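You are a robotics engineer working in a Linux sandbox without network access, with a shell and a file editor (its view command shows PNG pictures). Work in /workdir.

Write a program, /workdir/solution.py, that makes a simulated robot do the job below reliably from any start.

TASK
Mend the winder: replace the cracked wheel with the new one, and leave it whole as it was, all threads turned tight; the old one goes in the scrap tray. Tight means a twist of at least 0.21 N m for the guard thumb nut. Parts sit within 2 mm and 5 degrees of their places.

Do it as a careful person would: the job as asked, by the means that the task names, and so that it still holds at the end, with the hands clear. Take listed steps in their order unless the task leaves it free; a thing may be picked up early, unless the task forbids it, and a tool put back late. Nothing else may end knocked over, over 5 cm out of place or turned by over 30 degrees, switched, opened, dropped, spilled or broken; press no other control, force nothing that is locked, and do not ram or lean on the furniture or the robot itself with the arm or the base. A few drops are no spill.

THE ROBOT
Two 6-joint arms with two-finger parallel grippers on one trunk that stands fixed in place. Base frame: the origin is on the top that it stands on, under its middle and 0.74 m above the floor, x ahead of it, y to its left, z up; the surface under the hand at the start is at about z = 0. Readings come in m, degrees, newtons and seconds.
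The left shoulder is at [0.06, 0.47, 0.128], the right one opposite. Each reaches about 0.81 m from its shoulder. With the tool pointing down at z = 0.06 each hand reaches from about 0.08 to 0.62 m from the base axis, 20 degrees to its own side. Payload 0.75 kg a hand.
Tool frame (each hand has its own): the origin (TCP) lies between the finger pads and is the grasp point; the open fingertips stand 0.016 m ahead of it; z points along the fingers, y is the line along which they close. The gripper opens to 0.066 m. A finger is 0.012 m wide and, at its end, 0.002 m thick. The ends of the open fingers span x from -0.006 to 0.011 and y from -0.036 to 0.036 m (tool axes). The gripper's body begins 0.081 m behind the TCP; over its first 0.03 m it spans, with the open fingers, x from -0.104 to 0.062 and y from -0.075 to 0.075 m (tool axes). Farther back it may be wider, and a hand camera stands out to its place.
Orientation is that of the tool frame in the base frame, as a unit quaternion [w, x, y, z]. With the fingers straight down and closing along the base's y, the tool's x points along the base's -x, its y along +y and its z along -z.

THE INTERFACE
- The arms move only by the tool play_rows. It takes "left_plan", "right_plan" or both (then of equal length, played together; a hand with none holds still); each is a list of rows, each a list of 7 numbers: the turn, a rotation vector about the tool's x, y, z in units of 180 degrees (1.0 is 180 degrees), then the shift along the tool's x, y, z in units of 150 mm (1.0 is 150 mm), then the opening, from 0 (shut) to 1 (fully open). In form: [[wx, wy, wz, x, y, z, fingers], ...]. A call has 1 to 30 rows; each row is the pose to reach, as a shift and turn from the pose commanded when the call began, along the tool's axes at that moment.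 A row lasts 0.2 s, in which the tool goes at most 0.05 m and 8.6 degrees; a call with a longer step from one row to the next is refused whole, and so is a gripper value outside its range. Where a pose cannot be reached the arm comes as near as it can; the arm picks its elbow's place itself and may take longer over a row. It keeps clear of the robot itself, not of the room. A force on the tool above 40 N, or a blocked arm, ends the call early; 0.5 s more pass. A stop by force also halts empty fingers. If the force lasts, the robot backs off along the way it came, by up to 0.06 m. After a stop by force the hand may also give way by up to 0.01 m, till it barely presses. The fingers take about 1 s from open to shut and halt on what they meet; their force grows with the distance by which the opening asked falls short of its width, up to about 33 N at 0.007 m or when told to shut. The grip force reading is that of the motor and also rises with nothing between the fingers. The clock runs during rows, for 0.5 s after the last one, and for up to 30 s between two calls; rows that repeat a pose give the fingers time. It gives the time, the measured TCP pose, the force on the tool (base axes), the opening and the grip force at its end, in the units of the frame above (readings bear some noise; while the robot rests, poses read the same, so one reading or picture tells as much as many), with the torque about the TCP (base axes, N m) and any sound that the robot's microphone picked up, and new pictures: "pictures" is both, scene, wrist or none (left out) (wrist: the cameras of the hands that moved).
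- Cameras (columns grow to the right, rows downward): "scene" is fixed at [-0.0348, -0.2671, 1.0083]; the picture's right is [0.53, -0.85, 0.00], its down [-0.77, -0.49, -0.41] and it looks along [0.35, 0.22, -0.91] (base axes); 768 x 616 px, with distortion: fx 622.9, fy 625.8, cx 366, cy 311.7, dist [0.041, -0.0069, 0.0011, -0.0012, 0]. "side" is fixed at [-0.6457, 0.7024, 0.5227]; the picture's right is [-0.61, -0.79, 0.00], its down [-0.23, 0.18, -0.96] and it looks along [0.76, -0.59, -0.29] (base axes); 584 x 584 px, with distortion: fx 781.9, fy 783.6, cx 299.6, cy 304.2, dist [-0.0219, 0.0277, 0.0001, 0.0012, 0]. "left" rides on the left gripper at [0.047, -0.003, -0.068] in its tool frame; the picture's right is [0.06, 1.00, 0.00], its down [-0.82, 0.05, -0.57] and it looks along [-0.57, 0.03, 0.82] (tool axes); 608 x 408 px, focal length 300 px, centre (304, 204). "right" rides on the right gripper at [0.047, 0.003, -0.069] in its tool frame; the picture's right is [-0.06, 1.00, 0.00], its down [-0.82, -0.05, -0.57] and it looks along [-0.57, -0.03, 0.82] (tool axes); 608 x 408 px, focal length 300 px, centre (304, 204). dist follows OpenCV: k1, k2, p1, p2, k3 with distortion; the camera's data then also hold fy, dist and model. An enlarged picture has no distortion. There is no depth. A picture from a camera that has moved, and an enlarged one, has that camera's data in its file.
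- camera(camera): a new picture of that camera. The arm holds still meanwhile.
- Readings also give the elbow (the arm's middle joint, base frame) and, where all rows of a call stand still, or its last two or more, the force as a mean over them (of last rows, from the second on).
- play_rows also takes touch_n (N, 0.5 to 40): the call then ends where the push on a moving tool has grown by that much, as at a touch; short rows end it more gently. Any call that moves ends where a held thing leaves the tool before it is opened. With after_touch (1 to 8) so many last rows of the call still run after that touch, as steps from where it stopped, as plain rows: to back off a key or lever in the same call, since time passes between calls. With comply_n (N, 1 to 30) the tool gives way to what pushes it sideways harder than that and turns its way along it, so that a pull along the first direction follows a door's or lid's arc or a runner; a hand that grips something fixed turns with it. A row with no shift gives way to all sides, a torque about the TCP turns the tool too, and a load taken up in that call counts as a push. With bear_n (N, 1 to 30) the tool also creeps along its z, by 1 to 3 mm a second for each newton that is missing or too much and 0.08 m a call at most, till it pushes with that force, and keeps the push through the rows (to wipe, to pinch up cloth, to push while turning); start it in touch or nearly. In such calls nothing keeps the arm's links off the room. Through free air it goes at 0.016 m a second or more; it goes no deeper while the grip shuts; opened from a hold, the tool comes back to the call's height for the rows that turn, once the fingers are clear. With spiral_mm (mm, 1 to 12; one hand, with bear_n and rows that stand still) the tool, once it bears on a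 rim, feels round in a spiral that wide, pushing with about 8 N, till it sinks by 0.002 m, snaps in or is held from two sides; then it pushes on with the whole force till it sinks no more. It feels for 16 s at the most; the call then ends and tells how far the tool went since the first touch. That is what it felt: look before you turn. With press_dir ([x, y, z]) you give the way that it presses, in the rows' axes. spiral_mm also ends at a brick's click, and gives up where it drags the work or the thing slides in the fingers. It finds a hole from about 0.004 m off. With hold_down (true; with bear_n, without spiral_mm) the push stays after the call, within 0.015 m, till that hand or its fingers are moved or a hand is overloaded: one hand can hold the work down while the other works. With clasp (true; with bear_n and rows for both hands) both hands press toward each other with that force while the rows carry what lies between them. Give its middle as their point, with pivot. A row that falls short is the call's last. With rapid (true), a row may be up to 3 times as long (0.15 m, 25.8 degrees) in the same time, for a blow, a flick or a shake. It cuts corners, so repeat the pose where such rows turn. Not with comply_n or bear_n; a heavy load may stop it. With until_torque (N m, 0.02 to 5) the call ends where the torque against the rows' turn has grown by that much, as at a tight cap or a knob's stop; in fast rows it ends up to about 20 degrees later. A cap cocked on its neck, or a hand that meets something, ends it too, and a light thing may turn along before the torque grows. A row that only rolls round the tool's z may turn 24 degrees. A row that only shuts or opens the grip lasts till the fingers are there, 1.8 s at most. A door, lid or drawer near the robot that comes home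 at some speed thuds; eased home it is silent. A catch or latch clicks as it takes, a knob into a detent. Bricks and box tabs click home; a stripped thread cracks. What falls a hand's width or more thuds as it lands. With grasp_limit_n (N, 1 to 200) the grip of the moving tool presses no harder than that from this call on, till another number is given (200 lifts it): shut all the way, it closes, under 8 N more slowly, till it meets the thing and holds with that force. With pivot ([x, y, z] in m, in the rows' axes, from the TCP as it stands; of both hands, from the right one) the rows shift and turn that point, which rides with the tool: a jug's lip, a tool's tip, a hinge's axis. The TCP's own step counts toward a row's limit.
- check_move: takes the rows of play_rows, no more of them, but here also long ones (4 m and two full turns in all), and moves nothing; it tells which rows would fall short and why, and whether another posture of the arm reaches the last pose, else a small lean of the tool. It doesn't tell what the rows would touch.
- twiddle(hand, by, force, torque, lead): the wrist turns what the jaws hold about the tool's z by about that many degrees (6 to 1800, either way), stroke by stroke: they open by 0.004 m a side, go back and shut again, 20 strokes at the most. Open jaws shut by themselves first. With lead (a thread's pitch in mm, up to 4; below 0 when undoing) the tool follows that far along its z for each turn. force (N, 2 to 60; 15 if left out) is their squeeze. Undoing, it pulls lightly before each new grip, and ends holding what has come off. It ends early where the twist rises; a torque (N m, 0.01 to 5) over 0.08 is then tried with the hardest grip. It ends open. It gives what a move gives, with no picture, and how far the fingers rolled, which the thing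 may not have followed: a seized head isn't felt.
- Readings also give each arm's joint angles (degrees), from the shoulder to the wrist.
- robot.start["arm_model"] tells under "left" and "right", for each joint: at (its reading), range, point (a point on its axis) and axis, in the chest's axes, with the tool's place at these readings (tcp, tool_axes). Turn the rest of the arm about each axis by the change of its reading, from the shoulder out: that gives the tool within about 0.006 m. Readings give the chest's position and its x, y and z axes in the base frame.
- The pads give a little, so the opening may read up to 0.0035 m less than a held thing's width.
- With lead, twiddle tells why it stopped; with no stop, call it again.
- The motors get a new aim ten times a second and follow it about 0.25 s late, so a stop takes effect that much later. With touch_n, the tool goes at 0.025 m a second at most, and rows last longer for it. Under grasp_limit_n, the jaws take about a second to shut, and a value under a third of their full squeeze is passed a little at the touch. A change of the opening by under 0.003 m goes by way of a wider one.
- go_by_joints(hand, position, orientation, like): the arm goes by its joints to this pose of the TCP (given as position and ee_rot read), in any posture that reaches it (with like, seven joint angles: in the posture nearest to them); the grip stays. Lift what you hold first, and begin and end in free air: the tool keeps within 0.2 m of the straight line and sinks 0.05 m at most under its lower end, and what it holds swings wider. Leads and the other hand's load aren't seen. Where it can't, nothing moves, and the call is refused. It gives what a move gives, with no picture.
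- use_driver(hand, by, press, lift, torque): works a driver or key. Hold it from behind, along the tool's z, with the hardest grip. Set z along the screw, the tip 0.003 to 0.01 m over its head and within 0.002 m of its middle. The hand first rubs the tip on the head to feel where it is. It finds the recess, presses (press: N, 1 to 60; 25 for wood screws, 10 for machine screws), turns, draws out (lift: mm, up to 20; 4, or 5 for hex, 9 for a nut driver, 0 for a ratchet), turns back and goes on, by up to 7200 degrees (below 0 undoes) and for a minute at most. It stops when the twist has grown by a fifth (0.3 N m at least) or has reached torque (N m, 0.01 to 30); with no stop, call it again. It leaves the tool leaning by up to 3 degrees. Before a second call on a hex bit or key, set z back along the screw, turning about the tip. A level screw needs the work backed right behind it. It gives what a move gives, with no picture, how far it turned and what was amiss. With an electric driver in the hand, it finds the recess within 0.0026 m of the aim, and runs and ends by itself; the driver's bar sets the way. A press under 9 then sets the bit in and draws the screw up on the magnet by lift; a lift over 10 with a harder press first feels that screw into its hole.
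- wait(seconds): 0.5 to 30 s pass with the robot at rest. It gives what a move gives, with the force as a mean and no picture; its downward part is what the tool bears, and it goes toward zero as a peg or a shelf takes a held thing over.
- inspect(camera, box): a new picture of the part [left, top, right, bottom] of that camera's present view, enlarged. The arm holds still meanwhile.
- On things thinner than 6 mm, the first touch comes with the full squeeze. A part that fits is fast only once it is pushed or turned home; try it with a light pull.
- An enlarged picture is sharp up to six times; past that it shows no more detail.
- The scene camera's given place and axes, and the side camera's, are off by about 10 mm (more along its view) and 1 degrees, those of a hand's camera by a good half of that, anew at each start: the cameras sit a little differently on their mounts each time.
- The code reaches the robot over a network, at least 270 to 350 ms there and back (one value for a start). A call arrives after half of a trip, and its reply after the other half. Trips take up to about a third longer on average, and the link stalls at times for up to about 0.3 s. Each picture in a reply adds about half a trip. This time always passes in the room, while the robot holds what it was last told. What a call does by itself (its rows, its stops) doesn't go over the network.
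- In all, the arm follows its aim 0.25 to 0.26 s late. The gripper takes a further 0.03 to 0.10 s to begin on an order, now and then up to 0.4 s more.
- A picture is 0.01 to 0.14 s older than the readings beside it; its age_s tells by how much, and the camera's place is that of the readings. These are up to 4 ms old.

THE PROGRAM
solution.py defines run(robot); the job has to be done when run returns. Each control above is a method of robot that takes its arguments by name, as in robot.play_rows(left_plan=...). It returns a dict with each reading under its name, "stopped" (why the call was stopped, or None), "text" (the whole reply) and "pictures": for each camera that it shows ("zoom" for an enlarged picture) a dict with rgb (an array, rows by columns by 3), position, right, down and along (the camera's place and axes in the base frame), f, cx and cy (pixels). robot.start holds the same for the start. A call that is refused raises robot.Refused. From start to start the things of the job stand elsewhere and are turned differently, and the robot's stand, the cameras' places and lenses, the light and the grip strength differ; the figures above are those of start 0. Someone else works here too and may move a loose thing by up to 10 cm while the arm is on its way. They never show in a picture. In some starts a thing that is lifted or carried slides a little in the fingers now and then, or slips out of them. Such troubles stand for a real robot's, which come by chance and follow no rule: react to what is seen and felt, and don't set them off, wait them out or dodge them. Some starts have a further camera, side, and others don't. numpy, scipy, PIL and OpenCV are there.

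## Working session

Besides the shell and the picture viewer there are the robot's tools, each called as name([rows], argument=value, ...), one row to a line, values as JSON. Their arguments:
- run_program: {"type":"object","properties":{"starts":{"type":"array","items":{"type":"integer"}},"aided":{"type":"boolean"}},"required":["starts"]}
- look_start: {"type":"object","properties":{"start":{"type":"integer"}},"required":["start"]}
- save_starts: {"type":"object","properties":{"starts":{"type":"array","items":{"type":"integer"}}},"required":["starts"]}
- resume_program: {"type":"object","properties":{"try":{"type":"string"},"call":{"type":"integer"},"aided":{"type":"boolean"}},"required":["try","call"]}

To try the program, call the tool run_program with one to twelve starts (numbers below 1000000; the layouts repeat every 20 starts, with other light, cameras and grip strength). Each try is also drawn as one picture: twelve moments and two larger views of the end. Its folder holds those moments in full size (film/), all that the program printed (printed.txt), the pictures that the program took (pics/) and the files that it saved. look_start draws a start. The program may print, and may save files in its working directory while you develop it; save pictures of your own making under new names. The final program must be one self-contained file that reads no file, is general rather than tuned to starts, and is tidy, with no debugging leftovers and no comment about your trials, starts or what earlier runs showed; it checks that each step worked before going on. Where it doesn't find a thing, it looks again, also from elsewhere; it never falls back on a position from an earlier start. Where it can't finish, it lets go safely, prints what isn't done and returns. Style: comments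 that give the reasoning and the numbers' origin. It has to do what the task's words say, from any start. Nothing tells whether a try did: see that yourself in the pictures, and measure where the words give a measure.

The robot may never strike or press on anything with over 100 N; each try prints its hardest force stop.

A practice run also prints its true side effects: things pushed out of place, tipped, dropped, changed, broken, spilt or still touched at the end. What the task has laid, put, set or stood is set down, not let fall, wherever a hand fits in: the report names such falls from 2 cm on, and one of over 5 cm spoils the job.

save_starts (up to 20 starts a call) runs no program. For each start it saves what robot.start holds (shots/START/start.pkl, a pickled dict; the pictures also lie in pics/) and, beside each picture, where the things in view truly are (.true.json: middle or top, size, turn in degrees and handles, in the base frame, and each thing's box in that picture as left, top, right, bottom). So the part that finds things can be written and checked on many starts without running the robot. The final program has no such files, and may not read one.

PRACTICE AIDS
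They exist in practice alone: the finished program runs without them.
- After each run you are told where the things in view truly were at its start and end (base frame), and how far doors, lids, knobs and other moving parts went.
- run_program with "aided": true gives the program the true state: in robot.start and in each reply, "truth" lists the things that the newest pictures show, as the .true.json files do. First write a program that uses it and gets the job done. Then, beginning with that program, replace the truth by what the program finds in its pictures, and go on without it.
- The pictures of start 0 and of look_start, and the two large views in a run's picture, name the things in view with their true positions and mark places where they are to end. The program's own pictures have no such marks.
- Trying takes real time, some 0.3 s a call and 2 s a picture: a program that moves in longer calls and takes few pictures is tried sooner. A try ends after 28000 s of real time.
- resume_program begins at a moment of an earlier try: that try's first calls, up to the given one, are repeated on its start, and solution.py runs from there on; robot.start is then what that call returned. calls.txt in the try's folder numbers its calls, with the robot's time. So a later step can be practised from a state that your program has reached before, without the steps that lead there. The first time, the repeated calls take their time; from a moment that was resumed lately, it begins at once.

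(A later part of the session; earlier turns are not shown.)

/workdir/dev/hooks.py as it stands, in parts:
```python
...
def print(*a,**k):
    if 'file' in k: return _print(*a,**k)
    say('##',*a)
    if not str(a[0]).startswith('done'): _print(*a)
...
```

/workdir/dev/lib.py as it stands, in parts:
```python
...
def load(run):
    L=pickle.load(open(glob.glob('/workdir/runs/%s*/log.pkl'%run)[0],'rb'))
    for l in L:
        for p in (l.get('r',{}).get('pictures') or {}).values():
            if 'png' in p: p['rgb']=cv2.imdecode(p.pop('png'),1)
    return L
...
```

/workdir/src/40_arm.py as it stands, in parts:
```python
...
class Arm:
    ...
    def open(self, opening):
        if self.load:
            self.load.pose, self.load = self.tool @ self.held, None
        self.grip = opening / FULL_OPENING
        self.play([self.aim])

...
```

```bash
cd /workdir && cat src/60_job.py
```

```text
# ---------------------------------------------------------------- the job

HOVER = 0.05       # above a grasp: the part is in full view, and the fingers clear the spindle
SIGHT_YAW = -30    # to the winder: the camera sees three of its edges and the spool, and the fingers miss the pin
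STROKE = 2 * ROLL_LIMIT
TIGHT = 0.21       # N m, as asked
TIGHTEN_TO = 0.33  # half as much again, as the twist is only reckoned from the motor's torque
# A bore finds the spindle's chamfered tip from 2 mm off. If it doesn't, the aim is varied by as
# much: first along the camera's line of sight (the tool's x), which the camera judges worst.
AIMS = 0.002 * np.array([(0, 0, 0), (1, 0, 0), (-1, 0, 0), (0, 1, 0), (0, -1, 0), (1.5, 1, 0), (1.5, -1, 0),
                         (-1.5, 1, 0), (-1.5, -1, 0)])


class Job:
    def __init__(self, robot):
        self.arms = [Arm(robot, "left"), Arm(robot, "right")]
        self.arm = None  # the one at work
        self.nut, self.guard = Nut(), Guard()
        self.old, self.new = Wheel("cracked wheel", old_tyre), Wheel("new wheel", new_tyre)
        self.bench = Bench(robot, [self.nut, self.guard, self.old, self.new])

    # -- getting about

    def home(self, arm):
        """High over the arm's own side of the bench, out of the scene camera's way."""
        return pointing_down((0.24, 0.43 * np.sign(arm.shoulder[1]), 0.31), 0)

    def over_spindle(self, height):
        return at_height(self.bench.winder.p, height)

    def body(self):
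        """Points on the hand and on what it holds."""
        arm = self.arm
        points = hand_points(arm.opening)
        return np.vstack([points, arm.held.out(arm.load.hull(0))]) if arm.load else points

    def travel(self, goal):
        """Go up, across and down, by the shortest way that leaves room."""
        arm, start, body = self.arm, self.arm.tool, self.body()
        aside = unit(np.cross(UP, goal.p - start.p))
        ways = []
        for lift in (0, 0.03, 0.06, 0.1):
            height = max(start.p[2], goal.p[2]) + lift
            for rise, fall in ((height, height), (start.p[2] + lift, goal.p[2] + lift)):
                up, over = Pose(at_height(start.p, rise), start.R), Pose(at_height(goal.p, fall), goal.R)
                level = arm.line(up, over, 0.015, 7)
                for bow in (0, -0.05, 0.05, -0.12, 0.12):
                    bowed = [pose.shifted(aside * bow * np.sin(np.pi * (k + 1) / len(level)))
                             for k, pose in enumerate(level)]
                    way = arm.line(start, up, 0.015) + bowed + arm.line(over, goal, 0.015)
                    length = np.linalg.norm(np.diff([pose.p for pose in way], axis=0), axis=1).sum()
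                    ways.append((length, way))
        best, least = None, np.inf
        for length, way in sorted(ways, key=lambda entry: entry[0]):
            if length < least:
                way = [arm.within_reach(pose) for pose in way]
                cost = length + 0.3 * self.bench.crowding(way, body).sum()
                if cost < least:
                    best, least = way, cost
        if not arm.go(*best):
            raise Mishap("the arm met something on its way")

    def rise(self, height):
        """Straight up, till the TCP is about that high. Going up, it trails its aim by 0.01 m."""
        arm = self.arm
        for _ in range(3):
            if arm.tool.p[2] < height - 0.006:
                arm.go(Pose(at_height(arm.tool.p, height + 0.01), arm.tool.R), step=0.012)

    def park(self):
        if self.arm:
            self.travel(self.home(self.arm))
            self.arm = None

    def take_over(self, arm):
        if arm is not self.arm:
            self.park()
            self.arm = arm
        if not arm.calibrated:
            self.get_bearings()

    def get_bearings(self):
        """Measure where the arm's camera sits and by how much its readings are off."""
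        arm, bench, winder = self.arm, self.bench, self.bench.winder
        arm.open(0.05)  # the fingers read true once they have moved
        arm.open(FULL_OPENING)
        yaw, spots = bearing(winder.R[:, 0]), patch(winder.p, 0.2, 0.008)
        for swung, height in ((0, 0.19), (-40, 0.17), (40, 0.17), (-80, 0.2), (80, 0.2), (0, 0.23)):
            place = winder.out([0, 0.02, height]) - spin(yaw + swung) @ [0.025, 0, 0]
            self.travel(pointing_down(place, yaw + swung))
            arm.camera.balance(bench.without_leaflet(arm.look()), spots[bench.distances(spots).min(0) > 0.02])
            if arm.calibrated or arm.calibrate():
                view = self.view_past_parts()
                for guess, _ in view.candidates(WINDER_MARKS + [SPOOL_MARK], patch(winder.p, 0.07, 0.003), [yaw]):
                    found, share = view.fit(winder_outline, guess, 0.01, 4)
                    if share > 0.55:
                        arm.correct(winder @ found.inverse() @ arm.tool)
                        return
        raise Trouble(f"the {arm.side} hand's camera doesn't make out the winder")

    def view_past_parts(self):
        arm = self.arm
        view = arm.look()
        for part in self.bench.parts:
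            pose = arm.tool @ arm.held if part is arm.load else part.pose
            if pose:
                view.mask(pose.out(part.hull()))
        return view

    def sight(self):
        """Measure the tool's true pose anew, against the winder."""
        arm, winder = self.arm, self.bench.winder
        view = self.view_past_parts()
        for doubt in (1, 3):
            found, share = view.fit(winder_outline, winder, 0.002 * doubt, doubt)
            if share > 0.55:
                arm.correct(winder @ found.inverse() @ arm.tool)
                return

    def tool_for(self, part, p, held=None):
        """The tool's best pose for the part at p: to grasp it there or, given how it is held, to put it there."""
        arm, winder = self.arm, self.bench.winder
        at_spindle = across(p - winder.p) < 0.01
        liked = bearing(winder.R[:, 0]) + SIGHT_YAW if at_spindle else arm.heading(p) + arm.roll(arm.tool)
        sight_line = np.linspace(arm.mount.p, [part.radius, 0, 0.005], 12)
        points = np.vstack([hand_points(part.opening), sight_line])
        options = []
        for swung in range(-180, 180, 10):
            tool = Pose(p, spin(liked + swung)) @ (held or part.grasped).inverse()
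            if not held:
                tool = arm.within_reach(tool.shifted(UP * 0.02))
                tool = tool.shifted(p - UP * 0.006 - tool.out(part.grasped.p + UP * 0.006))
            crowding = self.bench.crowding([tool.shifted(UP * z) for z in (0, 0.025)], points, part).max()
            askew = 0 if held else 10 * abs(tool.R[2, 1])  # the pads must meet the part square on
            strain = 300 * max(0.01 - arm.slack(tool), 0) + 10 * (abs(arm.roll(tool)) > ROLL_LIMIT - 15)
            options.append((crowding + askew + strain + abs(swung) / (200 if at_spindle else 1000), tool))
        return min(options, key=lambda option: option[0])[1]

    # -- finding things

    def lookouts(self):
        """Ways to look for something, the quickest first. The hands must be empty."""
        if self.arm:
            yield self.arm.look
            yield self.bench.camera.look
            self.park()
        yield self.bench.camera.look
        for arm in self.arms:
            self.arm = arm
            for y in (0.3, 0.08):
                place = np.array([0.2, y * np.sign(arm.shoulder[1]), 0.33])  # above the leaflet's ridge
                for roll in (0, 120, -120):
                    arm.go(pointing_down(place, arm.heading(place) + roll))
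                    yield arm.look
            arm.go(self.home(arm))
            self.arm = None

    def search(self, name, find):
        for look in self.lookouts():
            found = find(look)
            if found:
                return found
        raise Trouble(f"{name} can't be found")

    def survey(self):
        """Take both hands out of the scene camera's way, and see what stands where."""
        bench = self.bench
        for arm in self.arms:
            # The hands start just in front of the leaflet's ridge: back off from it first.
            back = arm.tool.p + [-0.06, 0.1 * (self.home(arm).p[1] - arm.tool.p[1]), 0]
            arm.go(Pose(at_height(back, max(back[2], 0.29)), arm.tool.R), self.home(arm))
        bench.camera.balance(bench.camera.look(), patch((0.25, 0), 0.25, 0.01))
        self.search("the winder, the tray or the leaflet", lambda look: bench.take_stock(look()))
        for part in (self.nut, self.guard, self.old):
            part.pose = Pose(self.over_spindle(part.seated_top))
        self.new.pose = bench.find_part(bench.camera.look, self.new)

    def see(self, part, within):
        """Look at the part from where the hand is. Tells whether it lies where it was thought to."""
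        bench, expected = self.bench, part.pose
        if bench.on_spindle(part):
            self.sight()
        found = bench.confirm(self.arm.look, part, expected) or bench.find_part(self.arm.look, part)
        part.pose = found or expected
        return found and np.linalg.norm(found.p - expected.p) < within

    # -- handling parts

    def working_point(self, p):
        """Where the TCP must be able to point straight down, to work at p."""
        return at_height(p, 0.115 if across(p - self.bench.winder.p) < 0.01 else 0.05)

    def arm_for(self, *places):
        """The arm that reaches all these places best; failing that, the first of them."""
        def rank(arm):
            slacks = [arm.slack(pointing_down(self.working_point(p), 0)) for p in places]
            reaches = all(arm.reaches(self.working_point(p)) for p in places)
            return reaches, (min(slacks) + 0.02 * (arm is self.arm) if reaches else slacks[0])
        return max(self.arms, key=rank)

    def pick(self, part, target):
        """Find the part, wherever it has got to, and lift it with the arm that suits the target."""
        bench, shunned = self.bench, []
        for _ in range(8):
            part.pose = part.pose or self.search(f"the {part.name}", lambda look: bench.find_part(look, part, shunned))
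            self.take_over(self.arm_for(part.pose.p, target))
            arm, expected = self.arm, part.pose
            arm.open(FULL_OPENING)
            self.travel(self.tool_for(part, part.pose.p).shifted(UP * HOVER))
            if not self.see(part, 0.012):
                if part.pose is expected:
                    shunned.append(expected.p)
                    part.pose = None
            elif self.unscrew() if part is self.nut and bench.on_spindle(part) else self.grasp(part):
                clear = SPINDLE_TIP + 0.012 if bench.on_spindle(part) else part.pose.p[2] + 0.015
                arm.load, part.pose = part, None
                self.rise(clear + part.height + arm.held.p[2])
                return
            else:
                arm.open(FULL_OPENING)
                self.rise(part.pose.p[2] + HOVER)
        raise Trouble(f"the {part.name} can't be grasped")

    def grasp(self, part):
        """Lower the open fingers round the part, with a look before they pass its top and one at the end."""
        arm = self.arm
        arm.open(part.opening)
        grasp = self.tool_for(part, part.pose.p)
        for above, within in ((0.018, 0.007), (0.0, 0.005)):
            goal = grasp.shifted(UP * above)
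            arm.centre(goal, 0.002)
            arm.lower(goal)
            expected = part.pose.p
            if not self.see(part, within):
                return False
            grasp = grasp.shifted(part.pose.p - expected)
        arm.lower(grasp.shifted(UP * 0.001))
        arm.centre(grasp, 0.0015)
        return arm.tool.p[2] < grasp.p[2] + 0.004 and arm.shut_on(part)

    def measure_load(self):
        """See how the part sits in the fingers, where it may have slid. Tells whether it was made out."""
        arm, part = self.arm, self.arm.load
        view = arm.look(arm.tool.out(arm.held.p), 1.7 * part.radius)
        # Between flat pads it can hardly shift along their closing line, nor tilt except about that line.
        view.pose = arm.mount
        for doubt in (1, 2.5):
            shift = np.array([0.002, 0.001, 0.002]) * doubt
            held, share = view.fit(part.outline, arm.held, shift, (1, 2 * doubt, 0.1), snap=True)
            if share > 0.55:
                arm.held = held
                return True
        return False

    def put_down(self, part, p):
        """Set the held part down with its foot at p. Tells whether it met the ground there and was let go."""
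        arm = self.arm
        self.measure_load()
        goal = self.tool_for(part, p + UP * part.height, arm.held)
        self.travel(goal.shifted(UP * 0.035))
        arm.lower(goal.shifted(UP * 0.012))
        landed = abs(arm.sink(goal.p[2], 4)) < 0.007
        if landed:
            arm.open(part.opening)
        self.rise(goal.p[2] + HOVER)
        return landed

    def set_aside(self, part, arms=None):
        shunned = []
        for _ in range(3):
            shunned.append(self.bench.free_spot(part, arms or [self.arm], shunned))
            if self.put_down(part, shunned[-1]):
                return self.see(part, 0.15) and not self.bench.on_spindle(part)
        raise Trouble(f"the {part.name} can't be set down")

    def scrap(self, part):
        """Set the held part down in the tray, which may have been moved since it was last seen."""
        arm, bench = self.arm, self.bench
        expected = bench.tray.p
        # The camera sees past the held part only on its own side of the fingers.
        tool = self.tool_for(part, expected + UP * 0.02, arm.held)
        self.travel(Pose(at_height(expected + 0.025 * tool.R[:, 0], 0.125), tool.R))
        tray = bench.find_tray(self.view_past_parts()) or bench.find_tray(bench.camera.look())
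        if not tray:
            self.set_aside(part)
            bench.tray = self.search("the tray", lambda look: bench.find_tray(look()))
            return False
        bench.tray = tray
        if across(tray.p - expected) > 0.02 or not self.put_down(part, tray.p + UP * TRAY_FLOOR):
            return False
        return self.see(part, 0.03) and bench.in_tray(part)

    def slip_on(self, part, top):
        """Put the held part over the spindle and down, till its top face is at that height."""
        arm = self.arm
        self.measure_load()
        over = self.over_spindle(SPINDLE_TIP + part.height + 0.018)
        self.travel(self.tool_for(part, over, arm.held))
        for aim in AIMS:
            for above in (0.012, 0.005):
                self.sight()
                self.measure_load()
                entry = self.tool_for(part, self.over_spindle(SPINDLE_TIP + part.bore + above), arm.held)
                arm.centre(entry, 0.003)
                arm.lower(entry)
            arm.centre(entry.shifted(entry.R @ aim), 0.0006)
            if arm.sink(entry.p[2] - (SPINDLE_TIP + part.bore + above - top), 8) < 0.004:
                arm.open(part.opening)
                part.pose = Pose(self.over_spindle(top))
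                return
            self.rise(entry.p[2] + 0.01)
        raise Trouble(f"the {part.name} doesn't go on the spindle")

    def fit_on(self, part):
        self.slip_on(part, part.seated_top)
        self.rise(part.seated_top + HOVER - 0.02)
        return self.see(part, 0.002)

    def bring(self, part, target, put):
        """Carry the part to target(), where put(part) lays it and tells whether it is right."""
        for _ in range(12):
            try:
                if not (self.arm and self.arm.load):
                    self.pick(part, target())
                arm = self.arm
                if self.arm_for(target(), arm.tool.p) is not arm and not arm.reaches(self.working_point(target())):
                    self.set_aside(part, self.arms)  # for the other arm to take
                elif put(part):
                    return
            except Mishap as mishap:
                print(f"{mishap}; trying again")
                if not self.arm.load:
                    self.arm.open(FULL_OPENING)
                self.rise(max(self.arm.tool.p[2] + 0.02, 0.08))
        raise Trouble(f"the {part.name} doesn't get to its place")

    # -- the nut

    def thread_left(self):
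        return self.nut.pose.p[2] - self.nut.seated_top

    def grip_nut(self, roll):
        """Let go of the nut, roll the wrist to that angle, see where the nut is and take a new grip."""
        arm, nut = self.arm, self.nut
        arm.open(nut.opening - 0.003)
        arm.twist(roll - arm.roll(arm.read))
        nut.pose = self.bench.confirm(arm.look, nut, nut.pose) or nut.pose
        grip = Pose(nut.pose.p + UP * nut.bite, upright(arm.tool.R))
        arm.lower(grip.shifted(UP * 0.0005))
        for _ in range(4):
            if arm.tool.p[2] < grip.p[2] - 0.002:
                arm.nudge(grip)
        arm.centre(grip, 0.0012)
        if not arm.shut_on(nut):
            raise Mishap("the fingers missed the nut")

    def turn_nut(self, degrees, **options):
        """One stroke, in which the hand follows the thread. Tells whether the nut ran freely."""
        arm, nut = self.arm, self.nut
        before = arm.roll(arm.read)
        rise = np.clip(PITCH * degrees / 360, -max(self.thread_left(), 0), max(THREAD_TRAVEL - self.thread_left(), 0))
        free = arm.twist(degrees, rise, **options)
        nut.pose = nut.pose.shifted(UP * rise * (arm.roll(arm.read) - before) / degrees)
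        return free

    def unscrew(self):
        """Turn the nut till a light pull lifts it."""
        arm = self.arm
        for _ in range(20):
            self.grip_nut(-ROLL_LIMIT)
            near_end = self.thread_left() > THREAD_TRAVEL - 0.002
            self.turn_nut(STROKE)
            if near_end:
                before = arm.tool.p[2]
                arm.shift(UP * 0.022, step=0.004, touch_n=12)
                if arm.tool.p[2] > before + 0.004:
                    return True
        raise Trouble("the nut doesn't come off")

    def screw_on(self, nut):
        arm = self.arm
        self.slip_on(nut, nut.seated_top + THREAD_TRAVEL)
        for _ in range(20):
            self.grip_nut(ROLL_LIMIT)
            if self.thread_left() > THREAD_TRAVEL - 0.0005:
                arm.shift(-UP * 0.002)  # a light push lets the thread catch
            if self.turn_nut(-STROKE, until_torque=0.14) and arm.moment < 0.14:
                continue
            if self.thread_left() > 0.003:  # it binds before it is home: never force a thread
                self.turn_nut(ROLL_LIMIT - arm.roll(arm.read))
            elif self.tighten():
                self.rise(nut.seated_top + HOVER)
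                return True
        raise Trouble("the nut doesn't get tight")

    def tighten(self):
        """Turn the seated nut on in small steps. Tells whether it then bears the twist asked for, with a margin."""
        arm, nut = self.arm, self.nut
        # The wrist's own friction is read with open fingers, in the same way of turning.
        arm.open(nut.opening - 0.003)
        arm.twist(ROLL_LIMIT / 2 - arm.roll(arm.read))
        friction = []
        for _ in range(3):
            arm.twist(-5, rest=3)
            friction.append(arm.moment)
        self.grip_nut(arm.roll(arm.read))
        twists = [0.0]
        while len(twists) < 25 and np.mean(twists[-2:]) < TIGHTEN_TO and twists[-1] < TIGHTEN_TO + 0.06:
            arm.twist(-5, rest=3)
            twists.append(arm.moment - np.mean(friction))
        arm.open(nut.opening)
        borne = np.mean(sorted(twists)[-2:])
        print(f"the nut bears {borne:.2f} N m")
        return borne > 1.25 * TIGHT

    # -- all of it

    def check(self):
        """With the hands away, see that the nut is home and the cracked wheel is still in the tray."""
        bench = self.bench
        self.park()
        bench.tray = self.search("the tray", lambda look: bench.find_tray(look()))
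        for part in (self.nut, self.old):
            part.pose = (bench.confirm(bench.camera.look, part, part.pose)
                         or self.search(f"the {part.name}", lambda look: bench.find_part(look, part)))
        if not bench.in_tray(self.old):
            self.bring(self.old, self.tray, self.scrap)

    def spindle(self):
        return self.bench.winder.p

    def tray(self):
        return self.bench.tray.p

    def steps(self):
        return [("see what stands where", self.survey),
                ("unscrew the thumb nut", lambda: self.bring(self.nut, self.spindle, self.set_aside)),
                ("take off the guard", lambda: self.bring(self.guard, self.spindle, self.set_aside)),
                ("put the cracked wheel in the tray", lambda: self.bring(self.old, self.tray, self.scrap)),
                ("fit the new wheel", lambda: self.bring(self.new, self.spindle, self.fit_on)),
                ("fit the guard", lambda: self.bring(self.guard, self.spindle, self.fit_on)),
                ("screw the nut on tight", lambda: self.bring(self.nut, self.spindle, self.screw_on)),
                ("look it all over", self.check)]

    def withdraw(self):
        """Set down what is still held, let go and take the hand away."""
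        arm = self.arm
        if arm:
            if arm.load:
                self.set_aside(arm.load)
            arm.open(min(max(arm.opening, 0.03) + 0.012, FULL_OPENING))
            self.rise(0.14)
            self.park()


def run(robot):
    job = Job(robot)
    steps = job.steps()
    try:
        while steps:
            steps[0][1]()
            print("done:", steps.pop(0)[0])
    except (Trouble, robot.Refused) as trouble:
        print(f"stopped, as {trouble}. Not done:", "; ".join(name for name, _ in steps))
    try:
        job.withdraw()
    except (Trouble, robot.Refused) as trouble:
        print(f"the hand can't withdraw, as {trouble}")
```

```bash
cd /workdir && cat dev/hooks.py && cat dev/f.sh dev/txt.py dev/ed.py && cat dev/exp7.py && ls runs dev && cat dev/lib.py
```

```text
# ======================= development hooks =======================
import pickle, time, glob, traceback, sys
np.set_printoptions(precision=4, suppress=True, linewidth=220)
LOG=[]; TRACE=open('trace.txt','w'); FITS=[]
def mm(v): return np.round(np.asarray(v)*1000,1)
def say(*a): print(*a,file=TRACE,flush=True)
_print=print
def print(*a,**k):
    if 'file' in k: return _print(*a,**k)
    say('##',*a)
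    if not str(a[0]).startswith('done'): _print(*a)
def pack(r):
    r=dict(r); r['pictures']={k:{**{a:b for a,b in p.items() if a!='rgb'},'png':cv2.imencode('.png',p['rgb'])[1]} for k,p in (r.get('pictures') or {}).items()}
    return r
def unpack(r):
    r=dict(r); r['pictures']={k:{**p,'rgb':cv2.imdecode(p['png'],1)} for k,p in r['pictures'].items()}
    return r
def where():
    names=[f.name for f in traceback.extract_stack() if f.name not in ('<module>','<lambda>','run','_run','call','where','wrapped','play','<listcomp>','fit') and f.filename==__file__]
    return '>'.join(names[-3:])
class Spy:
    def __init__(s,robot):
        s._r=robot; s.start=robot.start; s.Refused=robot.Refused; s.n=0; s.truth={}; s.queue=[]
        if REPLAY:
            old=pickle.load(open(glob.glob('/workdir/runs/%s*/log.pkl'%REPLAY[0])[0],'rb'))
            s.start=unpack(old[0]['r']); s.queue=old[1:REPLAY[1]+1]
        LOG.append(dict(n=0,call='start',r=pack(s.start))); s.keep(s.start)
    def keep(s,r):
        for t in r.get('truth') or []:
            if 'centre' in t: s.truth[t['name']]={**t,'n':s.n}
    def __getattr__(s,name):
        def call(**kw):
            if s.queue:
                l=s.queue.pop(0); assert l['call']==name,('replay differs',l['n'],l['call'],name); r=unpack(l['r'])
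            else: r=getattr(s._r,name)(**kw)
            s.n+=1; s.keep(r); LOG.append(dict(n=s.n,call=name,kw=kw,r=pack(r),where=where()))
            if name=='play_rows':
                a=[a for a in JOB.arms if a.side+'_plan' in kw][0]; sd=a.side; W=JOB.bench.winder
                p=np.array(r[sd+'_position'])+a.shift_error-(W.p if W else 0)
                more=[l for l in r['text'].split('\n') if l and not l.startswith(('left','right','chest','time','stopped'))]
                say('%4d %s %5.0f %s'%(s.n,sd[0],r['time'],where()),len(kw[sd+'_plan']),'p',*mm(p),'lag',*mm(a.aim.p-a.read.p).round().astype(int),'F',*r[sd+'_force'],'M',r[sd+'_moment'][2],'o',round(r[sd+'_opening']*1000,1),(r['stopped'] or '')[:150],*more)
            return r
        return call
TRUE={'thumb nut':'guard thumb nut','guard':'wheel guard','cracked wheel':'cracked wheel','new wheel':'new wheel'}
def truth_of(part):
    t=SPY.truth.get(TRUE[part.name]); 
    if not t or t['n']<SPY.n-1 or SPY.spindle is None: return None
    return np.array(t['centre'])+UP*part.height/2-SPY.spindle, t.get('tilt')
_fit=View.fit
def fit(self,outline,guess,sd,td,snap=False):
    pose,share=_fit(self,outline,guess,sd,td,snap)
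    part=[p for p in JOB.bench.parts if p.outline==outline]; kind=part[0].name if part else outline.__name__; more=''
    if part and JOB.bench.winder:
        inhand=where().endswith('measure_load'); P=JOB.arm.tool@pose if inhand else pose; t=truth_of(part[0])
        more='at %s tilt %.1f'%(mm(P.p-JOB.bench.winder.p),angle_between(P.R[:,2],UP))+(' ERR %s truetilt %s'%(mm(P.p-JOB.bench.winder.p-t[0]),t[1]) if t else '')+(' held %s'%mm(pose.p) if inhand else '')
    say('%4d    fit %s %s share %.2f moved %s %s'%(SPY.n,where(),kind,share,mm(pose.p-guess.p),np.round(np.degrees(rotvec_of(pose.R@guess.R.T)),1)),more)
    FITS.append(dict(n=SPY.n,kind=kind,where=where(),cam=(self.pose.p,self.pose.R),guess=(guess.p,guess.R),got=(pose.p,pose.R),share=share,sd=sd,td=td,snap=snap,mask=cv2.imencode('.png',self.masked)[1],truth=part and truth_of(part[0]),W=JOB.bench.winder and (JOB.bench.winder.p,JOB.bench.winder.R),tool=JOB.arm and (JOB.arm.tool.p,JOB.arm.tool.R),opening=JOB.arm and JOB.arm.opening))
    return pose,share
View.fit=fit
_cand=View.candidates
def candidates(self,*a,**k):
    c=_cand(self,*a,**k); say('%4d    scan %s'%(SPY.n,where()),[round(float(s),2) for _,s in c]); return c
View.candidates=candidates
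_init=Job.__init__
def init(self,robot):
    global JOB; JOB=self; _init(self,robot)
Job.__init__=init
_run=run
def run(robot):
    global SPY
    SPY=Spy(robot); g=SPY.truth.get('wheel guard'); SPY.spindle=at_height(g['centre'],0) if g else None; t=time.time()
    try: _run(SPY)
    except Exception: _print(traceback.format_exc()[-900:]); say(traceback.format_exc())
    finally:
        pickle.dump(LOG,open('log.pkl','wb')); pickle.dump(FITS,open('fits.pkl','wb')); _print('real s',round(time.time()-t))
#!/bin/bash
# compact trace: f.sh RUN from to [pattern] [width]
/workdir/dev/t.sh $1 $2 $3 "${4:-^ *[0-9]+ +(fit|scan)|##}" 400 | sed -E 's/moved \[[^]]*\] \[[^]]*\]//; s/winder_outline/W/; s/>find_part//; s/>candidates//; s/truetilt/tt/; s/share //; s/ +/ /g; s/(cracked|new) wheel/\1/; s/thumb nut/nut/; s/the commanded pose.*//' | cut -c1-${5:-170}
import pickle,glob,sys,numpy as np
L={l['n']:l for l in pickle.load(open(glob.glob('/workdir/runs/%s*/log.pkl'%sys.argv[1])[0],'rb'))}
for n in sys.argv[2:]:
    l=L[int(n)]; r=l['r']; print('---',n,l.get('where'),{k:(np.round(v[-1],3).tolist() if k.endswith('plan') else v) for k,v in l.get('kw',{}).items()}); print(r['text'][:900]); print([k for k in r if k not in('text','pictures') and not k.startswith(('left','right'))])
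def sub(p,a,b,n=1):
    p='/workdir/'+p; s=open(p).read(); assert a in s,(p,a); assert n==0 or s.count(a)==n,(s.count(a),a); open(p,'w').write(s.replace(a,b))
def between(p,a,b,new):
    p='/workdir/'+p; s=open(p).read(); i=s.index(a); j=s.index(b,i) if b else len(s); open(p,'w').write(s[:i]+new+s[j:])

# experiment: ways to work the wheel on
_slip=Job.slip_on
def slip_on(self,part,top):
    arm=self.arm
    self.measure_load()
    over = self.over_spindle(SPINDLE_TIP + part.height + 0.018)
    self.travel(self.tool_for(part, over, arm.held))
    def approach(aim):
        for above in (0.012, 0.005):
            self.sight(); self.measure_load()
            entry = self.tool_for(part, self.over_spindle(SPINDLE_TIP + part.bore + above), arm.held)
            arm.centre(entry, 0.003); arm.lower(entry)
        arm.centre(entry.shifted(aim), 0.0006)
        return entry
    def wiggle(r,depth,roll=0):
        n=20; ks=np.arange(1,n+1)
        aims=[Pose(arm.aim.p+r*min(1,(n-k)/3)*np.array([np.cos(k*np.pi/4),np.sin(k*np.pi/4),0])-UP*depth*min(1,k/5),spin(roll*np.sin(k*np.pi/5))@arm.aim.R) for k in ks]
        arm.play(aims)
    out=[]
    for method in ('touch16','wig3','wig4','roll'):
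      for off,a in ((0,0),(1.5,0),(1.5,120),(2.2,240),(2.2,60),(3,180)):
        entry=approach(spin(a)@[off/1000,0,0]); z0=entry.p[2]-0.005
        p=(arm.tool@arm.held).p-self.bench.winder.p
        arm.shift(-UP*0.022,step=.004,touch_n=6); z1=arm.tool.p[2]-z0
        if z1>-0.004:
            if method=='touch16': arm.shift(-UP*0.016,step=.004,touch_n=16)
            if method=='wig3': wiggle(.003,.009)
            if method=='wig4': wiggle(.0045,.009)
            if method=='roll': wiggle(.0,.009,12)
        z2=arm.tool.p[2]-z0; F=LOG[-1]['r'][arm.side+'_force']
        self.rise(entry.p[2]+0.012)
        _print(method,mm(p[:2]),'first %.1f then %.1f'%(z1*1000,z2*1000),F,'held',mm(arm.held.p),'tilt %.1f'%angle_between(arm.held.R[:,2],-UP))
    raise SystemExit
Job.slip_on=slip_on
dev:
ba.py
base0.py
build.sh
calib.py
cast.py
ed.py
exp1.py
exp2.py
exp3.py
exp4.py
exp5.py
exp6.py
exp7.py
exp_common.py
exp_res.py
f.sh
fing.py
fing2.py
geo0.py
geo1.py
he.py
hooks.py
leaf.py
leaf2.py
lib.py
mont.py
pics.py
radial.py
refit.py
replay.py
scene0.py
show_starts.py
showfit.py
starts.py
t.sh
txt.py
v8.pkl
vis0.py

runs:
002_start2
003_start2
004_start0
005_start0
006_start0
007_start0
008_start0
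009_start0
010_start0
011_start0
012_start21
012_start23
012_start24
012_start25
012_start26
012_start28
012_start30
012_start31
012_start33
012_start34
012_start37
012_start39
015_start0
016_start0
016_start1
016_start4
016_start5
017_start1
017_start12
017_start14
017_start15
017_start17
017_start2
017_start4
017_start7
018_start7
import glob, pickle, cv2, numpy as np
for _f in sorted(glob.glob('/workdir/src/*.py')): exec(compile(open(_f).read(),_f,'exec'))
np.set_printoptions(precision=4, suppress=True, linewidth=220)
from mont import montage
def mm(v): return np.round(np.asarray(v)*1000,1)
def load(run):
    L=pickle.load(open(glob.glob('/workdir/runs/%s*/log.pkl'%run)[0],'rb'))
    for l in L:
        for p in (l.get('r',{}).get('pictures') or {}).values():
            if 'png' in p: p['rgb']=cv2.imdecode(p.pop('png'),1)
    return L
def draw(view,outline,pose,im=None,reach=3):
    if im is None:
        im=view.rgb[:,:,::-1].astype(np.uint8).copy()
        cv2.drawContours(im,cv2.findContours(view.masked,cv2.RETR_LIST,cv2.CHAIN_APPROX_SIMPLE)[0],-1,(255,128,0),1)
    for p,t,n,a,b in outline(pose.into(view.pose.p)):
        if not len(p): continue
        e,nn,seen,found=view.edges(pose.out(p),t@pose.R.T,n@pose.R.T,a,b,reach)
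        uv=view.project(pose.out(p))
        for u,ee,s,f in zip(uv,e,seen,found):
            if s: cv2.circle(im,(int(round(u[0])),int(round(u[1]))),1,(0,255,0) if f and np.linalg.norm(u-ee)<1.2 else (255,0,255),-1)
    return im
def fits(run):
    d=glob.glob('/workdir/runs/%s*'%run)[0]
    L={l['n']:l for l in pickle.load(open(d+'/log.pkl','rb'))}
    for f in pickle.load(open(d+'/fits.pkl','rb')):
        f['pic']=list(L[f['n']]['r']['pictures'].values())[0]; f['run']=d.split('/')[-1]
        yield f
def view_of(f):
    v=View({**f['pic'],'rgb':cv2.imdecode(f['pic']['png'],1)}); v.pose=Pose(*f['cam']); v.masked=cv2.imdecode(f['mask'],0); return v
def parts(): return {p.name:p for p in (Nut(),Guard(),Wheel('cracked wheel',old_tyre),Wheel('new wheel',new_tyre))}
def outline_of(f): return parts()[f['kind']].outline if f['kind'] in parts() else fingers_outline(f['opening']) if f['kind']=='<lambda>' else globals()[f['kind']]
```

View /workdir/start0/pics/000_scene.png

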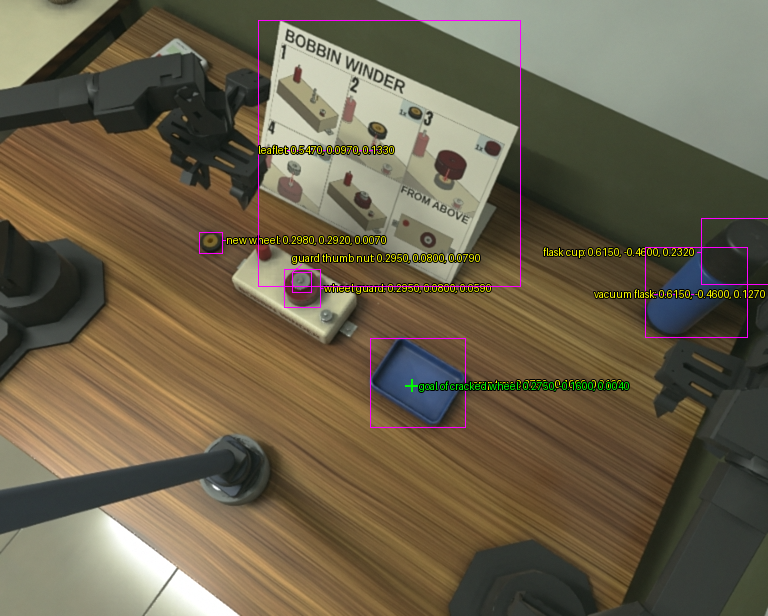

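```bash
cd /workdir && cat dev/t.sh; grep -n '##' runs/017_start15/trace.txt; grep -n '##' runs/017_start12/trace.txt;  grep -n '##' runs/017_start17/trace.txt; ls runs/017_start15
```

```text
#!/bin/bash
# t.sh RUN from to [pattern]
awk -v a=$2 -v b=$3 '($1+0>=a && $1+0<=b && $1!="##") || ($1=="##" && last>=a && last<=b) {print} $1!="##"{last=$1+0}' /workdir/runs/$1*/trace.txt | grep -E "${4:-.}" | sed -E 's/ +/ /g; s/\[ /[/g; s/stopped in row/STOP/; s/\((left|right) hand\): //' | cut -c1-${5:-210}
12:## done: see what stands where
101:## done: unscrew the thumb nut
134:## done: take off the guard
179:## done: put the cracked wheel in the tray
233:## done: fit the new wheel
351:## stopped, as the guard can't be found. Not done: fit the guard; screw the nut on tight; look it all over
12:## done: see what stands where
100:## the thumb nut slipped out of the fingers; trying again
208:## stopped, as the thumb nut can't be found. Not done: unscrew the thumb nut; take off the guard; put the cracked wheel in the tray; fit the new wheel; fit the guard; screw the nut on tight; look it all over
12:## done: see what stands where
152:## stopped, as the thumb nut can't be set down. Not done: unscrew the thumb nut; take off the guard; put the cracked wheel in the tray; fit the new wheel; fit the guard; screw the nut on tight; look it all over
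155:## the hand can't withdraw, as the arm met something on its way
calls.txt
film
film.png
fits.pkl
log.pkl
pics
printed.txt
solution.py
trace.txt
```

```bash
cd /workdir && dev/f.sh 017_start15 84 125 . 150; echo; dev/f.sh 017_start15 205 235 . 150
```

```text
 84 l 147 put_down>travel>go 30 p 55.8 -97.1 99.2 lag 0 -4 9 F -2.4 8.4 -1.2 M 0.0 o 28.1 
 85 l 150 put_down>travel>go 10 p 70.8 -130.0 59.2 lag 0 -5 1 F 0.9 -1.8 1.6 M 0.04 o 28.1 
 86 l 151 put_down>lower>nudge 2 p 71.2 -129.4 51.2 lag -1 0 -4 F 1.5 -2.9 1.7 M 0.0 o 28.1 
 87 l 152 put_down>lower>nudge 2 p 70.7 -129.9 46.0 lag -2 -1 -2 F -0.7 1.6 1.2 M 0.01 o 28.1 
 88 l 154 put_down>lower>nudge 2 p 70.1 -131.2 41.5 lag -2 -1 -3 F 0.6 -2.6 1.9 M -0.01 o 28.1 
 89 l 155 put_down>lower>nudge 2 p 69.5 -129.4 35.2 lag -2 0 -4 F 0.1 -2.9 0.7 M 0.0 o 28.1 
 90 l 156 put_down>lower>nudge 1 p 69.7 -129.5 32.8 lag -1 0 -4 F 0.2 -1.3 2.1 M -0.02 o 28.1 
 91 l 158 put_down>sink>shift 8 p 70.1 -130.0 20.0 lag -1 -1 -5 F -0.2 -0.4 0.8 M 0.0 o 28.1 STOP 6 the force on the tool changed by as much as was as
 92 l 159 set_aside>put_down>open 1 p 70.1 -130.0 20.0 lag -1 0 0 F 0.9 -2.3 0.4 M 0.02 o 46.0 
 93 l 161 put_down>rise>go 6 p 69.4 -126.9 66.3 lag -1 0 0 F -0.4 -0.3 -3.2 M 0.03 o 46.0 
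 94 fit set_aside>see>confirm nut 0.95 at [69.9 -130.3 13.1] tilt 0.5 ERR [-1.1 0.7 -2.4] tt 0
## done: unscrew the nut
 95 l 163 bring>pick>open 1 p 70.0 -127.2 67.5 lag 1 -3 14 F 1.0 -4.1 -2.2 M 0.01 o 66.0 
 96 l 168 pick>travel>go 21 p 1.1 -0.3 120.7 lag 0 -3 13 F 1.7 -7.3 0.6 M 0.01 o 66.0 
 97 fit pick>see>sight W 0.96 
 98 fit pick>see>confirm guard 1.00 at [0. 0.1 72.1] tilt 0.2 ERR [0. 0.1 0.1] tt 0
 99 l 170 pick>grasp>open 1 p 1.3 0.1 120.9 lag -1 0 3 F 1.9 -7.1 0.1 M -0.01 o 66.0 
 100 l 171 grasp>lower>nudge 2 p -0.4 -0.1 116.4 lag -1 0 3 F 1.8 -6.6 0.5 M 0.0 o 66.0 
 101 l 173 grasp>lower>nudge 2 p 0.3 -0.1 113.7 lag -1 0 2 F 0.7 -5.4 1.7 M 0.0 o 66.0 
 102 l 174 grasp>lower>nudge 2 p 0.4 0.1 110.6 lag -1 0 -2 F -0.5 -2.4 2.1 M 0.03 o 66.0 
 103 l 175 grasp>lower>nudge 2 p 0.7 -0.2 107.3 lag -1 0 -4 F 0.4 -1.3 2.3 M 0.04 o 66.0 
 104 l 176 grasp>lower>nudge 2 p 0.3 -0.1 101.3 lag -2 1 -7 F -0.5 -0.8 2.6 M 0.01 o 66.0 
 105 l 178 grasp>lower>nudge 2 p 0.1 -0.7 95.7 lag -2 1 -7 F -0.1 -1.3 3.5 M 0.01 o 66.0 
 106 l 179 grasp>lower>nudge 1 p -0.6 0.6 90.0 lag -2 2 -8 F 0.3 -3.5 1.7 M 0.0 o 66.0 
 107 fit grasp>see>sight W 0.93 
 108 fit grasp>see>confirm guard 1.00 at [0. -0.1 72.3] tilt 0.1 ERR [0. -0.1 0.3] tt 0
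 109 l 181 grasp>lower>nudge 2 p -0.1 -0.4 86.0 lag -2 1 -5 F 1.3 -1.6 3.1 M 0.01 o 66.0 
 110 l 182 grasp>lower>nudge 2 p 0.5 -0.3 79.8 lag -2 1 -8 F 0.4 -1.2 2.1 M -0.03 o 66.0 
 111 l 184 grasp>lower>nudge 1 p 0.5 -0.5 74.4 lag -2 1 -7 F 0.3 -0.9 2.1 M 0.04 o 66.0 
 112 fit grasp>see>sight W 0.93 
 113 fit grasp>see>confirm guard 0.95 at [0.1 -0.2 72.4] tilt 0.2 ERR [0.1 -0.2 0.4] tt 0
 114 l 186 grasp>shut_on>open 1 p 1.1 -0.5 74.1 lag -2 2 -7 F 0.7 -1.4 4.1 M 0.06 o 56.8 
 115 l 189 pick>rise>go 7 p 1.3 2.5 133.0 lag -3 2 -7 F 0.6 -0.2 -4.5 M 0.02 o 56.8 
 116 fit set_aside>put_down>measure_load guard 0.88 at [0.6 3.1 131.4] tilt 1.1 ERR [0.6 -0.9 -0.6] tt 1 held [0.8 -0.2 1.6]
 117 l 196 put_down>travel>go 27 p -238.2 -1.6 66.7 lag 0 -3 9 F -0.4 -1.1 2.3 M -0.03 o 56.8 
 118 l 197 put_down>lower>nudge 2 p -241.4 0.0 60.9 lag -2 1 -4 F -1.5 -1.6 2.2 M -0.02 o 56.8 
 119 l 198 put_down>lower>nudge 2 p -240.0 -0.7 54.4 lag -2 1 -4 F -1.6 -0.8 2.0 M 0.02 o 56.8 
 120 l 199 put_down>lower>nudge 2 p -240.1 -0.2 48.8 lag -3 1 -4 F -1.2 -0.8 2.9 M -0.04 o 56.8 
 121 l 201 put_down>lower>nudge 2 p -240.3 -0.8 42.5 lag -3 1 -4 F 0.3 -1.9 1.7 M 0.0 o 56.8 
 122 l 202 put_down>lower>nudge 1 p -240.2 -0.5 39.6 lag -4 1 -4 F -0.2 -1.2 2.0 M 0.0 o 56.8 
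 123 l 204 put_down>sink>shift 7 p -240.9 -1.3 28.0 lag -4 1 -4 F 1.1 1.8 0.2 M 0.0 o 56.8 STOP 5 the force on the tool changed by as much as was aske
 124 l 205 set_aside>put_down>open 1 p -240.9 -1.2 28.0 lag -4 2 0 F -1.4 -2.6 0.9 M -0.02 o 66.2 
 125 l 207 put_down>rise>go 5 p -237.1 0.4 76.6 lag -4 2 0 F 0.5 0.2 -3.8 M 0.04 o 66.2 

 205 fit fit_on>slip_on>sight W 0.96 
 206 fit fit_on>slip_on>measure_load new 0.92 at [0.1 0.2 121.1] tilt 0.8 ERR [0.1 0.2 0.6] tt 1 held [0.7 -0. 5.4]
 207 l 333 slip_on>lower>nudge 1 p 0.1 -4.6 127.7 lag 0 0 10 F 0.9 -7.4 0.2 M 0.0 o 37.8 
 208 l 334 slip_on>lower>nudge 2 p 0.3 -2.2 124.6 lag 0 3 5 F 1.1 -4.2 -0.7 M -0.01 o 37.8 
 209 l 335 slip_on>lower>nudge 1 p 1.2 -0.1 123.1 lag 0 5 3 F 1.1 -5.2 0.4 M -0.02 o 37.8 
 210 fit fit_on>slip_on>sight W 0.96 
 211 fit fit_on>slip_on>measure_load new 0.93 at [0.7 0.7 117.5] tilt 0.1 ERR [-0.3 -0.3 0. ] tt 1 held [0.7 -0. 5.4]
 212 l 337 slip_on>lower>nudge 2 p 1.0 0.6 119.0 lag -1 4 3 F 1.3 -5.5 0.9 M 0.05 o 37.8 
 213 l 338 slip_on>lower>nudge 1 p 0.8 -0.4 118.4 lag -2 3 1 F 0.4 -3.2 1.8 M 0.03 o 37.8 
 214 l 339 slip_on>lower>nudge 1 p 0.3 0.5 114.4 lag -2 2 -2 F -1.0 4.5 -1.8 M 0.02 o 37.8 
 215 l 340 slip_on>centre>nudge 1 p -0.3 0.4 114.5 lag -2 1 0 F -0.6 2.7 -0.6 M -0.01 o 37.8 
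 216 l 342 slip_on>centre>nudge 1 p -0.3 -0.4 113.7 lag -2 2 0 F 1.6 -4.1 1.0 M 0.02 o 37.8 
 217 l 342 slip_on>centre>nudge 1 p -0.5 0.9 112.3 lag -2 4 0 F 1.0 -5.4 0.4 M 0.0 o 37.8 
 218 l 346 slip_on>sink>shift 15 p -0.7 -0.2 72.2 lag -2 4 2 F -0.2 1.3 -2.0 M 0.02 o 37.8 STOP 14 the force on the tool changed by as much as was ask
 219 l 348 slip_on>sink>shift 5 p -0.7 -0.3 72.2 lag -2 5 0 F 0.9 0.5 -1.1 M 0.04 o 37.8 STOP 3 the force on the tool changed by as much as was asked;
 220 l 349 fit_on>slip_on>open 1 p -1.3 -0.2 72.5 lag -2 5 0 F -0.5 2.4 -1.1 M 0.01 o 54.6 
 221 l 351 fit_on>rise>go 3 p -0.4 -2.2 95.2 lag -2 5 0 F -0.8 -0.5 -3.6 M -0.01 o 54.6 
 222 fit fit_on>see>sight W 0.88 
 223 fit fit_on>see>confirm new 0.79 at [-0.2 0.5 64.2] tilt 0.4 ERR [-0.2 0.5 -0.3] tt 0
## done: fit the new
 224 l 353 bring>pick>open 1 p -0.0 -3.4 97.8 lag -1 2 9 F -0.9 1.8 -3.3 M -0.03 o 65.8 
 225 l 358 pick>travel>go 25 p -193.3 57.6 93.2 lag -1 3 7 F 1.7 4.9 -1.8 M -0.01 o 65.8 
 226 fit pick>see>confirm guard 0.63 at [-240.6 -3.2 25.6] tilt 0.4 ERR [-6.6 -3.2 -0.4] tt 0
 227 l 360 pick>grasp>open 1 p -193.5 57.3 93.4 lag -46 -59 -17 F 0.9 5.2 -1.4 M -0.05 o 65.8 
 228 l 361 grasp>centre>nudge 13 p -193.6 57.2 93.1 lag -46 -58 -17 F 2.0 4.9 -0.8 M -0.03 o 65.8 
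 229 l 362 grasp>centre>nudge 13 p -193.9 57.2 93.1 lag -93 -119 -17 F 2.7 4.9 0.1 M -0.06 o 65.8 
 230 l 363 grasp>centre>nudge 13 p -194.0 57.0 93.3 lag -139 -179 -17 F 1.2 4.2 -0.5 M -0.02 o 65.8 
 231 l 364 grasp>centre>nudge 13 p -194.1 56.9 93.4 lag -186 -240 -17 F 1.0 3.7 0.3 M -0.04 o 65.8 
 232 l 365 grasp>centre>nudge 13 p -194.2 56.7 93.4 lag -232 -300 -17 F 1.5 3.5 -0.5 M -0.03 o 65.8 
 233 l 366 grasp>centre>nudge 13 p -194.6 56.9 93.6 lag -279 -360 -17 F 0.8 2.8 -0.2 M 0.0 o 65.8 
 234 l 367 grasp>lower>nudge 13 p -194.7 56.8 93.7 lag -325 -420 -18 F 2.4 3.9 -0.7 M -0.04 o 65.8 
 235 l 370 grasp>lower>nudge 13 p -269.1 48.6 86.6 lag -371 -480 -24 F 2.8 4.6 -1.7 M -0.03 o 65.8 
```

```bash
cd /workdir && dev/f.sh 017_start12 70 95 . 170; python3 - <<'E'
import pickle,glob
L=pickle.load(open('/workdir/runs/017_start15/log.pkl','rb'))
last=None
for l in L:
    for t in l['r'].get('truth') or []:
        if t['name']=='wheel guard' and 'centre' in t:
            c=[round(x,3) for x in t['centre']]
            if c!=last: print(l['n'],l['r'].get('time'),l.get('where'),c)
            last=c
E
```

```text
 70 l 123 unscrew>turn_nut>twist 14 p -0.1 0.7 96.4 lag 1 1 0 F -0.2 -1.8 2.0 M -0.06 o 28.8 
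 71 l 124 unscrew>grip_nut>open 1 p -0.1 0.7 96.4 lag 0 1 0 F -0.1 -0.5 0.0 M 0.0 o 42.7 
 72 l 128 unscrew>grip_nut>twist 14 p 0.3 1.2 96.2 lag 0 1 0 F 1.4 -0.1 0.2 M 0.0 o 42.7 
 73 fit unscrew>grip_nut>confirm nut 0.98 at [-0.6 0.6 93.4] tilt 1.2 ERR [-0.6 0.6 -0.1] tt 0
 74 l 130 unscrew>grip_nut>nudge 1 p 0.1 1.2 96.1 lag 0 1 0 F 2.1 -2.9 0.8 M 0.03 o 42.7 
 75 l 131 unscrew>grip_nut>nudge 1 p -0.6 1.2 95.8 lag -1 0 3 F 1.9 -1.9 -1.6 M 0.01 o 42.7 
 76 l 132 unscrew>grip_nut>nudge 1 p -1.6 1.7 96.1 lag -1 0 6 F 1.5 -1.6 -2.9 M 0.02 o 42.7 
 77 l 133 unscrew>grip_nut>nudge 1 p -0.9 0.6 98.1 lag 0 -1 9 F 0.2 -0.3 -3.0 M -0.01 o 42.7 
 78 l 135 grip_nut>shut_on>open 1 p -0.0 0.4 99.2 lag 1 -1 10 F 2.4 -4.3 -0.9 M 0.0 o 28.6 
 79 l 139 unscrew>turn_nut>twist 14 p -0.0 0.3 100.0 lag 0 -1 8 F 0.0 -0.5 -4.1 M -0.09 o 28.6 
 80 l 140 pick>unscrew>shift 6 p -0.1 1.7 102.5 lag 0 -1 9 F 0.0 0.2 7.4 M -0.02 o 28.0 STOP 5 the force on the tool changed by as much as was asked; 
 81 l 142 unscrew>grip_nut>open 1 p 1.5 -0.9 100.3 lag 0 -2 0 F 2.7 -4.7 1.5 M 0.05 o 43.1 
 82 l 146 unscrew>grip_nut>twist 14 p 1.3 -0.6 99.2 lag -2 0 2 F 0.8 -2.4 -0.1 M 0.03 o 43.1 
 83 fit unscrew>grip_nut>confirm nut 1.00 at [-0.5 0.6 94.4] tilt 1.3 ERR [-0.5 0.6 -0.1] tt 0
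 84 l 147 grip_nut>centre>nudge 1 p 0.7 0.2 99.3 lag -2 0 3 F 3.2 -3.0 -0.7 M 0.01 o 43.1 
 85 l 148 grip_nut>centre>nudge 1 p -1.9 2.9 99.3 lag -3 0 3 F -0.1 2.5 -1.2 M 0.0 o 43.1 
 86 l 150 grip_nut>centre>nudge 1 p -1.2 1.1 101.2 lag -1 -2 3 F -1.5 3.6 0.2 M 0.02 o 43.1 
 87 l 151 grip_nut>shut_on>open 1 p -0.6 0.6 101.2 lag -1 -2 1 F -1.7 2.9 -0.4 M -0.03 o 28.7 
 88 l 155 unscrew>turn_nut>twist 14 p 0.1 0.5 101.6 lag -1 -2 1 F -1.0 1.3 -0.5 M 0.0 o 28.7 
 89 l 157 pick>unscrew>shift 6 p -0.2 0.7 113.4 lag -2 -2 1 F -0.2 -0.5 -3.6 M -0.01 o 28.7 
 90 l 158 pick>rise>go 1 p -0.4 1.3 128.4 lag -2 -2 11 F 0.0 1.4 -2.8 M -0.05 o 29.8 
 91 fit set_aside>put_down>measure_load nut 0.14 at [-0.9 4.8 123. ] tilt 1.9 ERR [62.1 -45.2 64.5] tt 35 held [-3.4 0. 5.5]
 91 fit set_aside>put_down>measure_load nut 0.14 at [-1.2 5.3 121.6] tilt 2.3 ERR [61.8 -44.7 63.1] tt 35 held [-3.9 0.1 7. ]
 92 l 160 put_down>travel>go 30 p -0.4 1.2 130.6 lag 0 -1 8 F 0.2 0.0 1.2 M 0.05 o 0.0 STOP 1 the held thing left the tool; 
## the nut slipped out of the fingers; trying again
 93 l 162 bring>open 1 p -0.3 1.0 129.7 lag 0 0 0 F -1.0 1.5 -1.9 M -0.03 o 65.3 
 94 l 164 bring>rise>go 3 p -1.1 2.4 148.3 lag 0 0 1 F 0.8 -2.2 -2.2 M 0.02 o 65.3 
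 95 scan search []
 95 scan search [0.83, 0.75, 0.75, 0.58]
0 0.0 None [0.145, 0.08, 0.059]
115 188.7 pick>rise>go [0.145, 0.084, 0.118]
116 None measure_load>look>look [0.145, 0.084, 0.119]
117 195.7 put_down>travel>go [-0.086, 0.079, 0.051]
118 196.9 put_down>lower>nudge [-0.089, 0.081, 0.046]
119 198.2 put_down>lower>nudge [-0.088, 0.08, 0.039]
120 199.4 put_down>lower>nudge [-0.088, 0.08, 0.034]
121 200.7 put_down>lower>nudge [-0.088, 0.08, 0.027]
122 201.8 put_down>lower>nudge [-0.088, 0.08, 0.024]
123 203.7 put_down>sink>shift [-0.089, 0.079, 0.013]
124 204.9 set_aside>put_down>open [-0.089, 0.08, 0.013]
```

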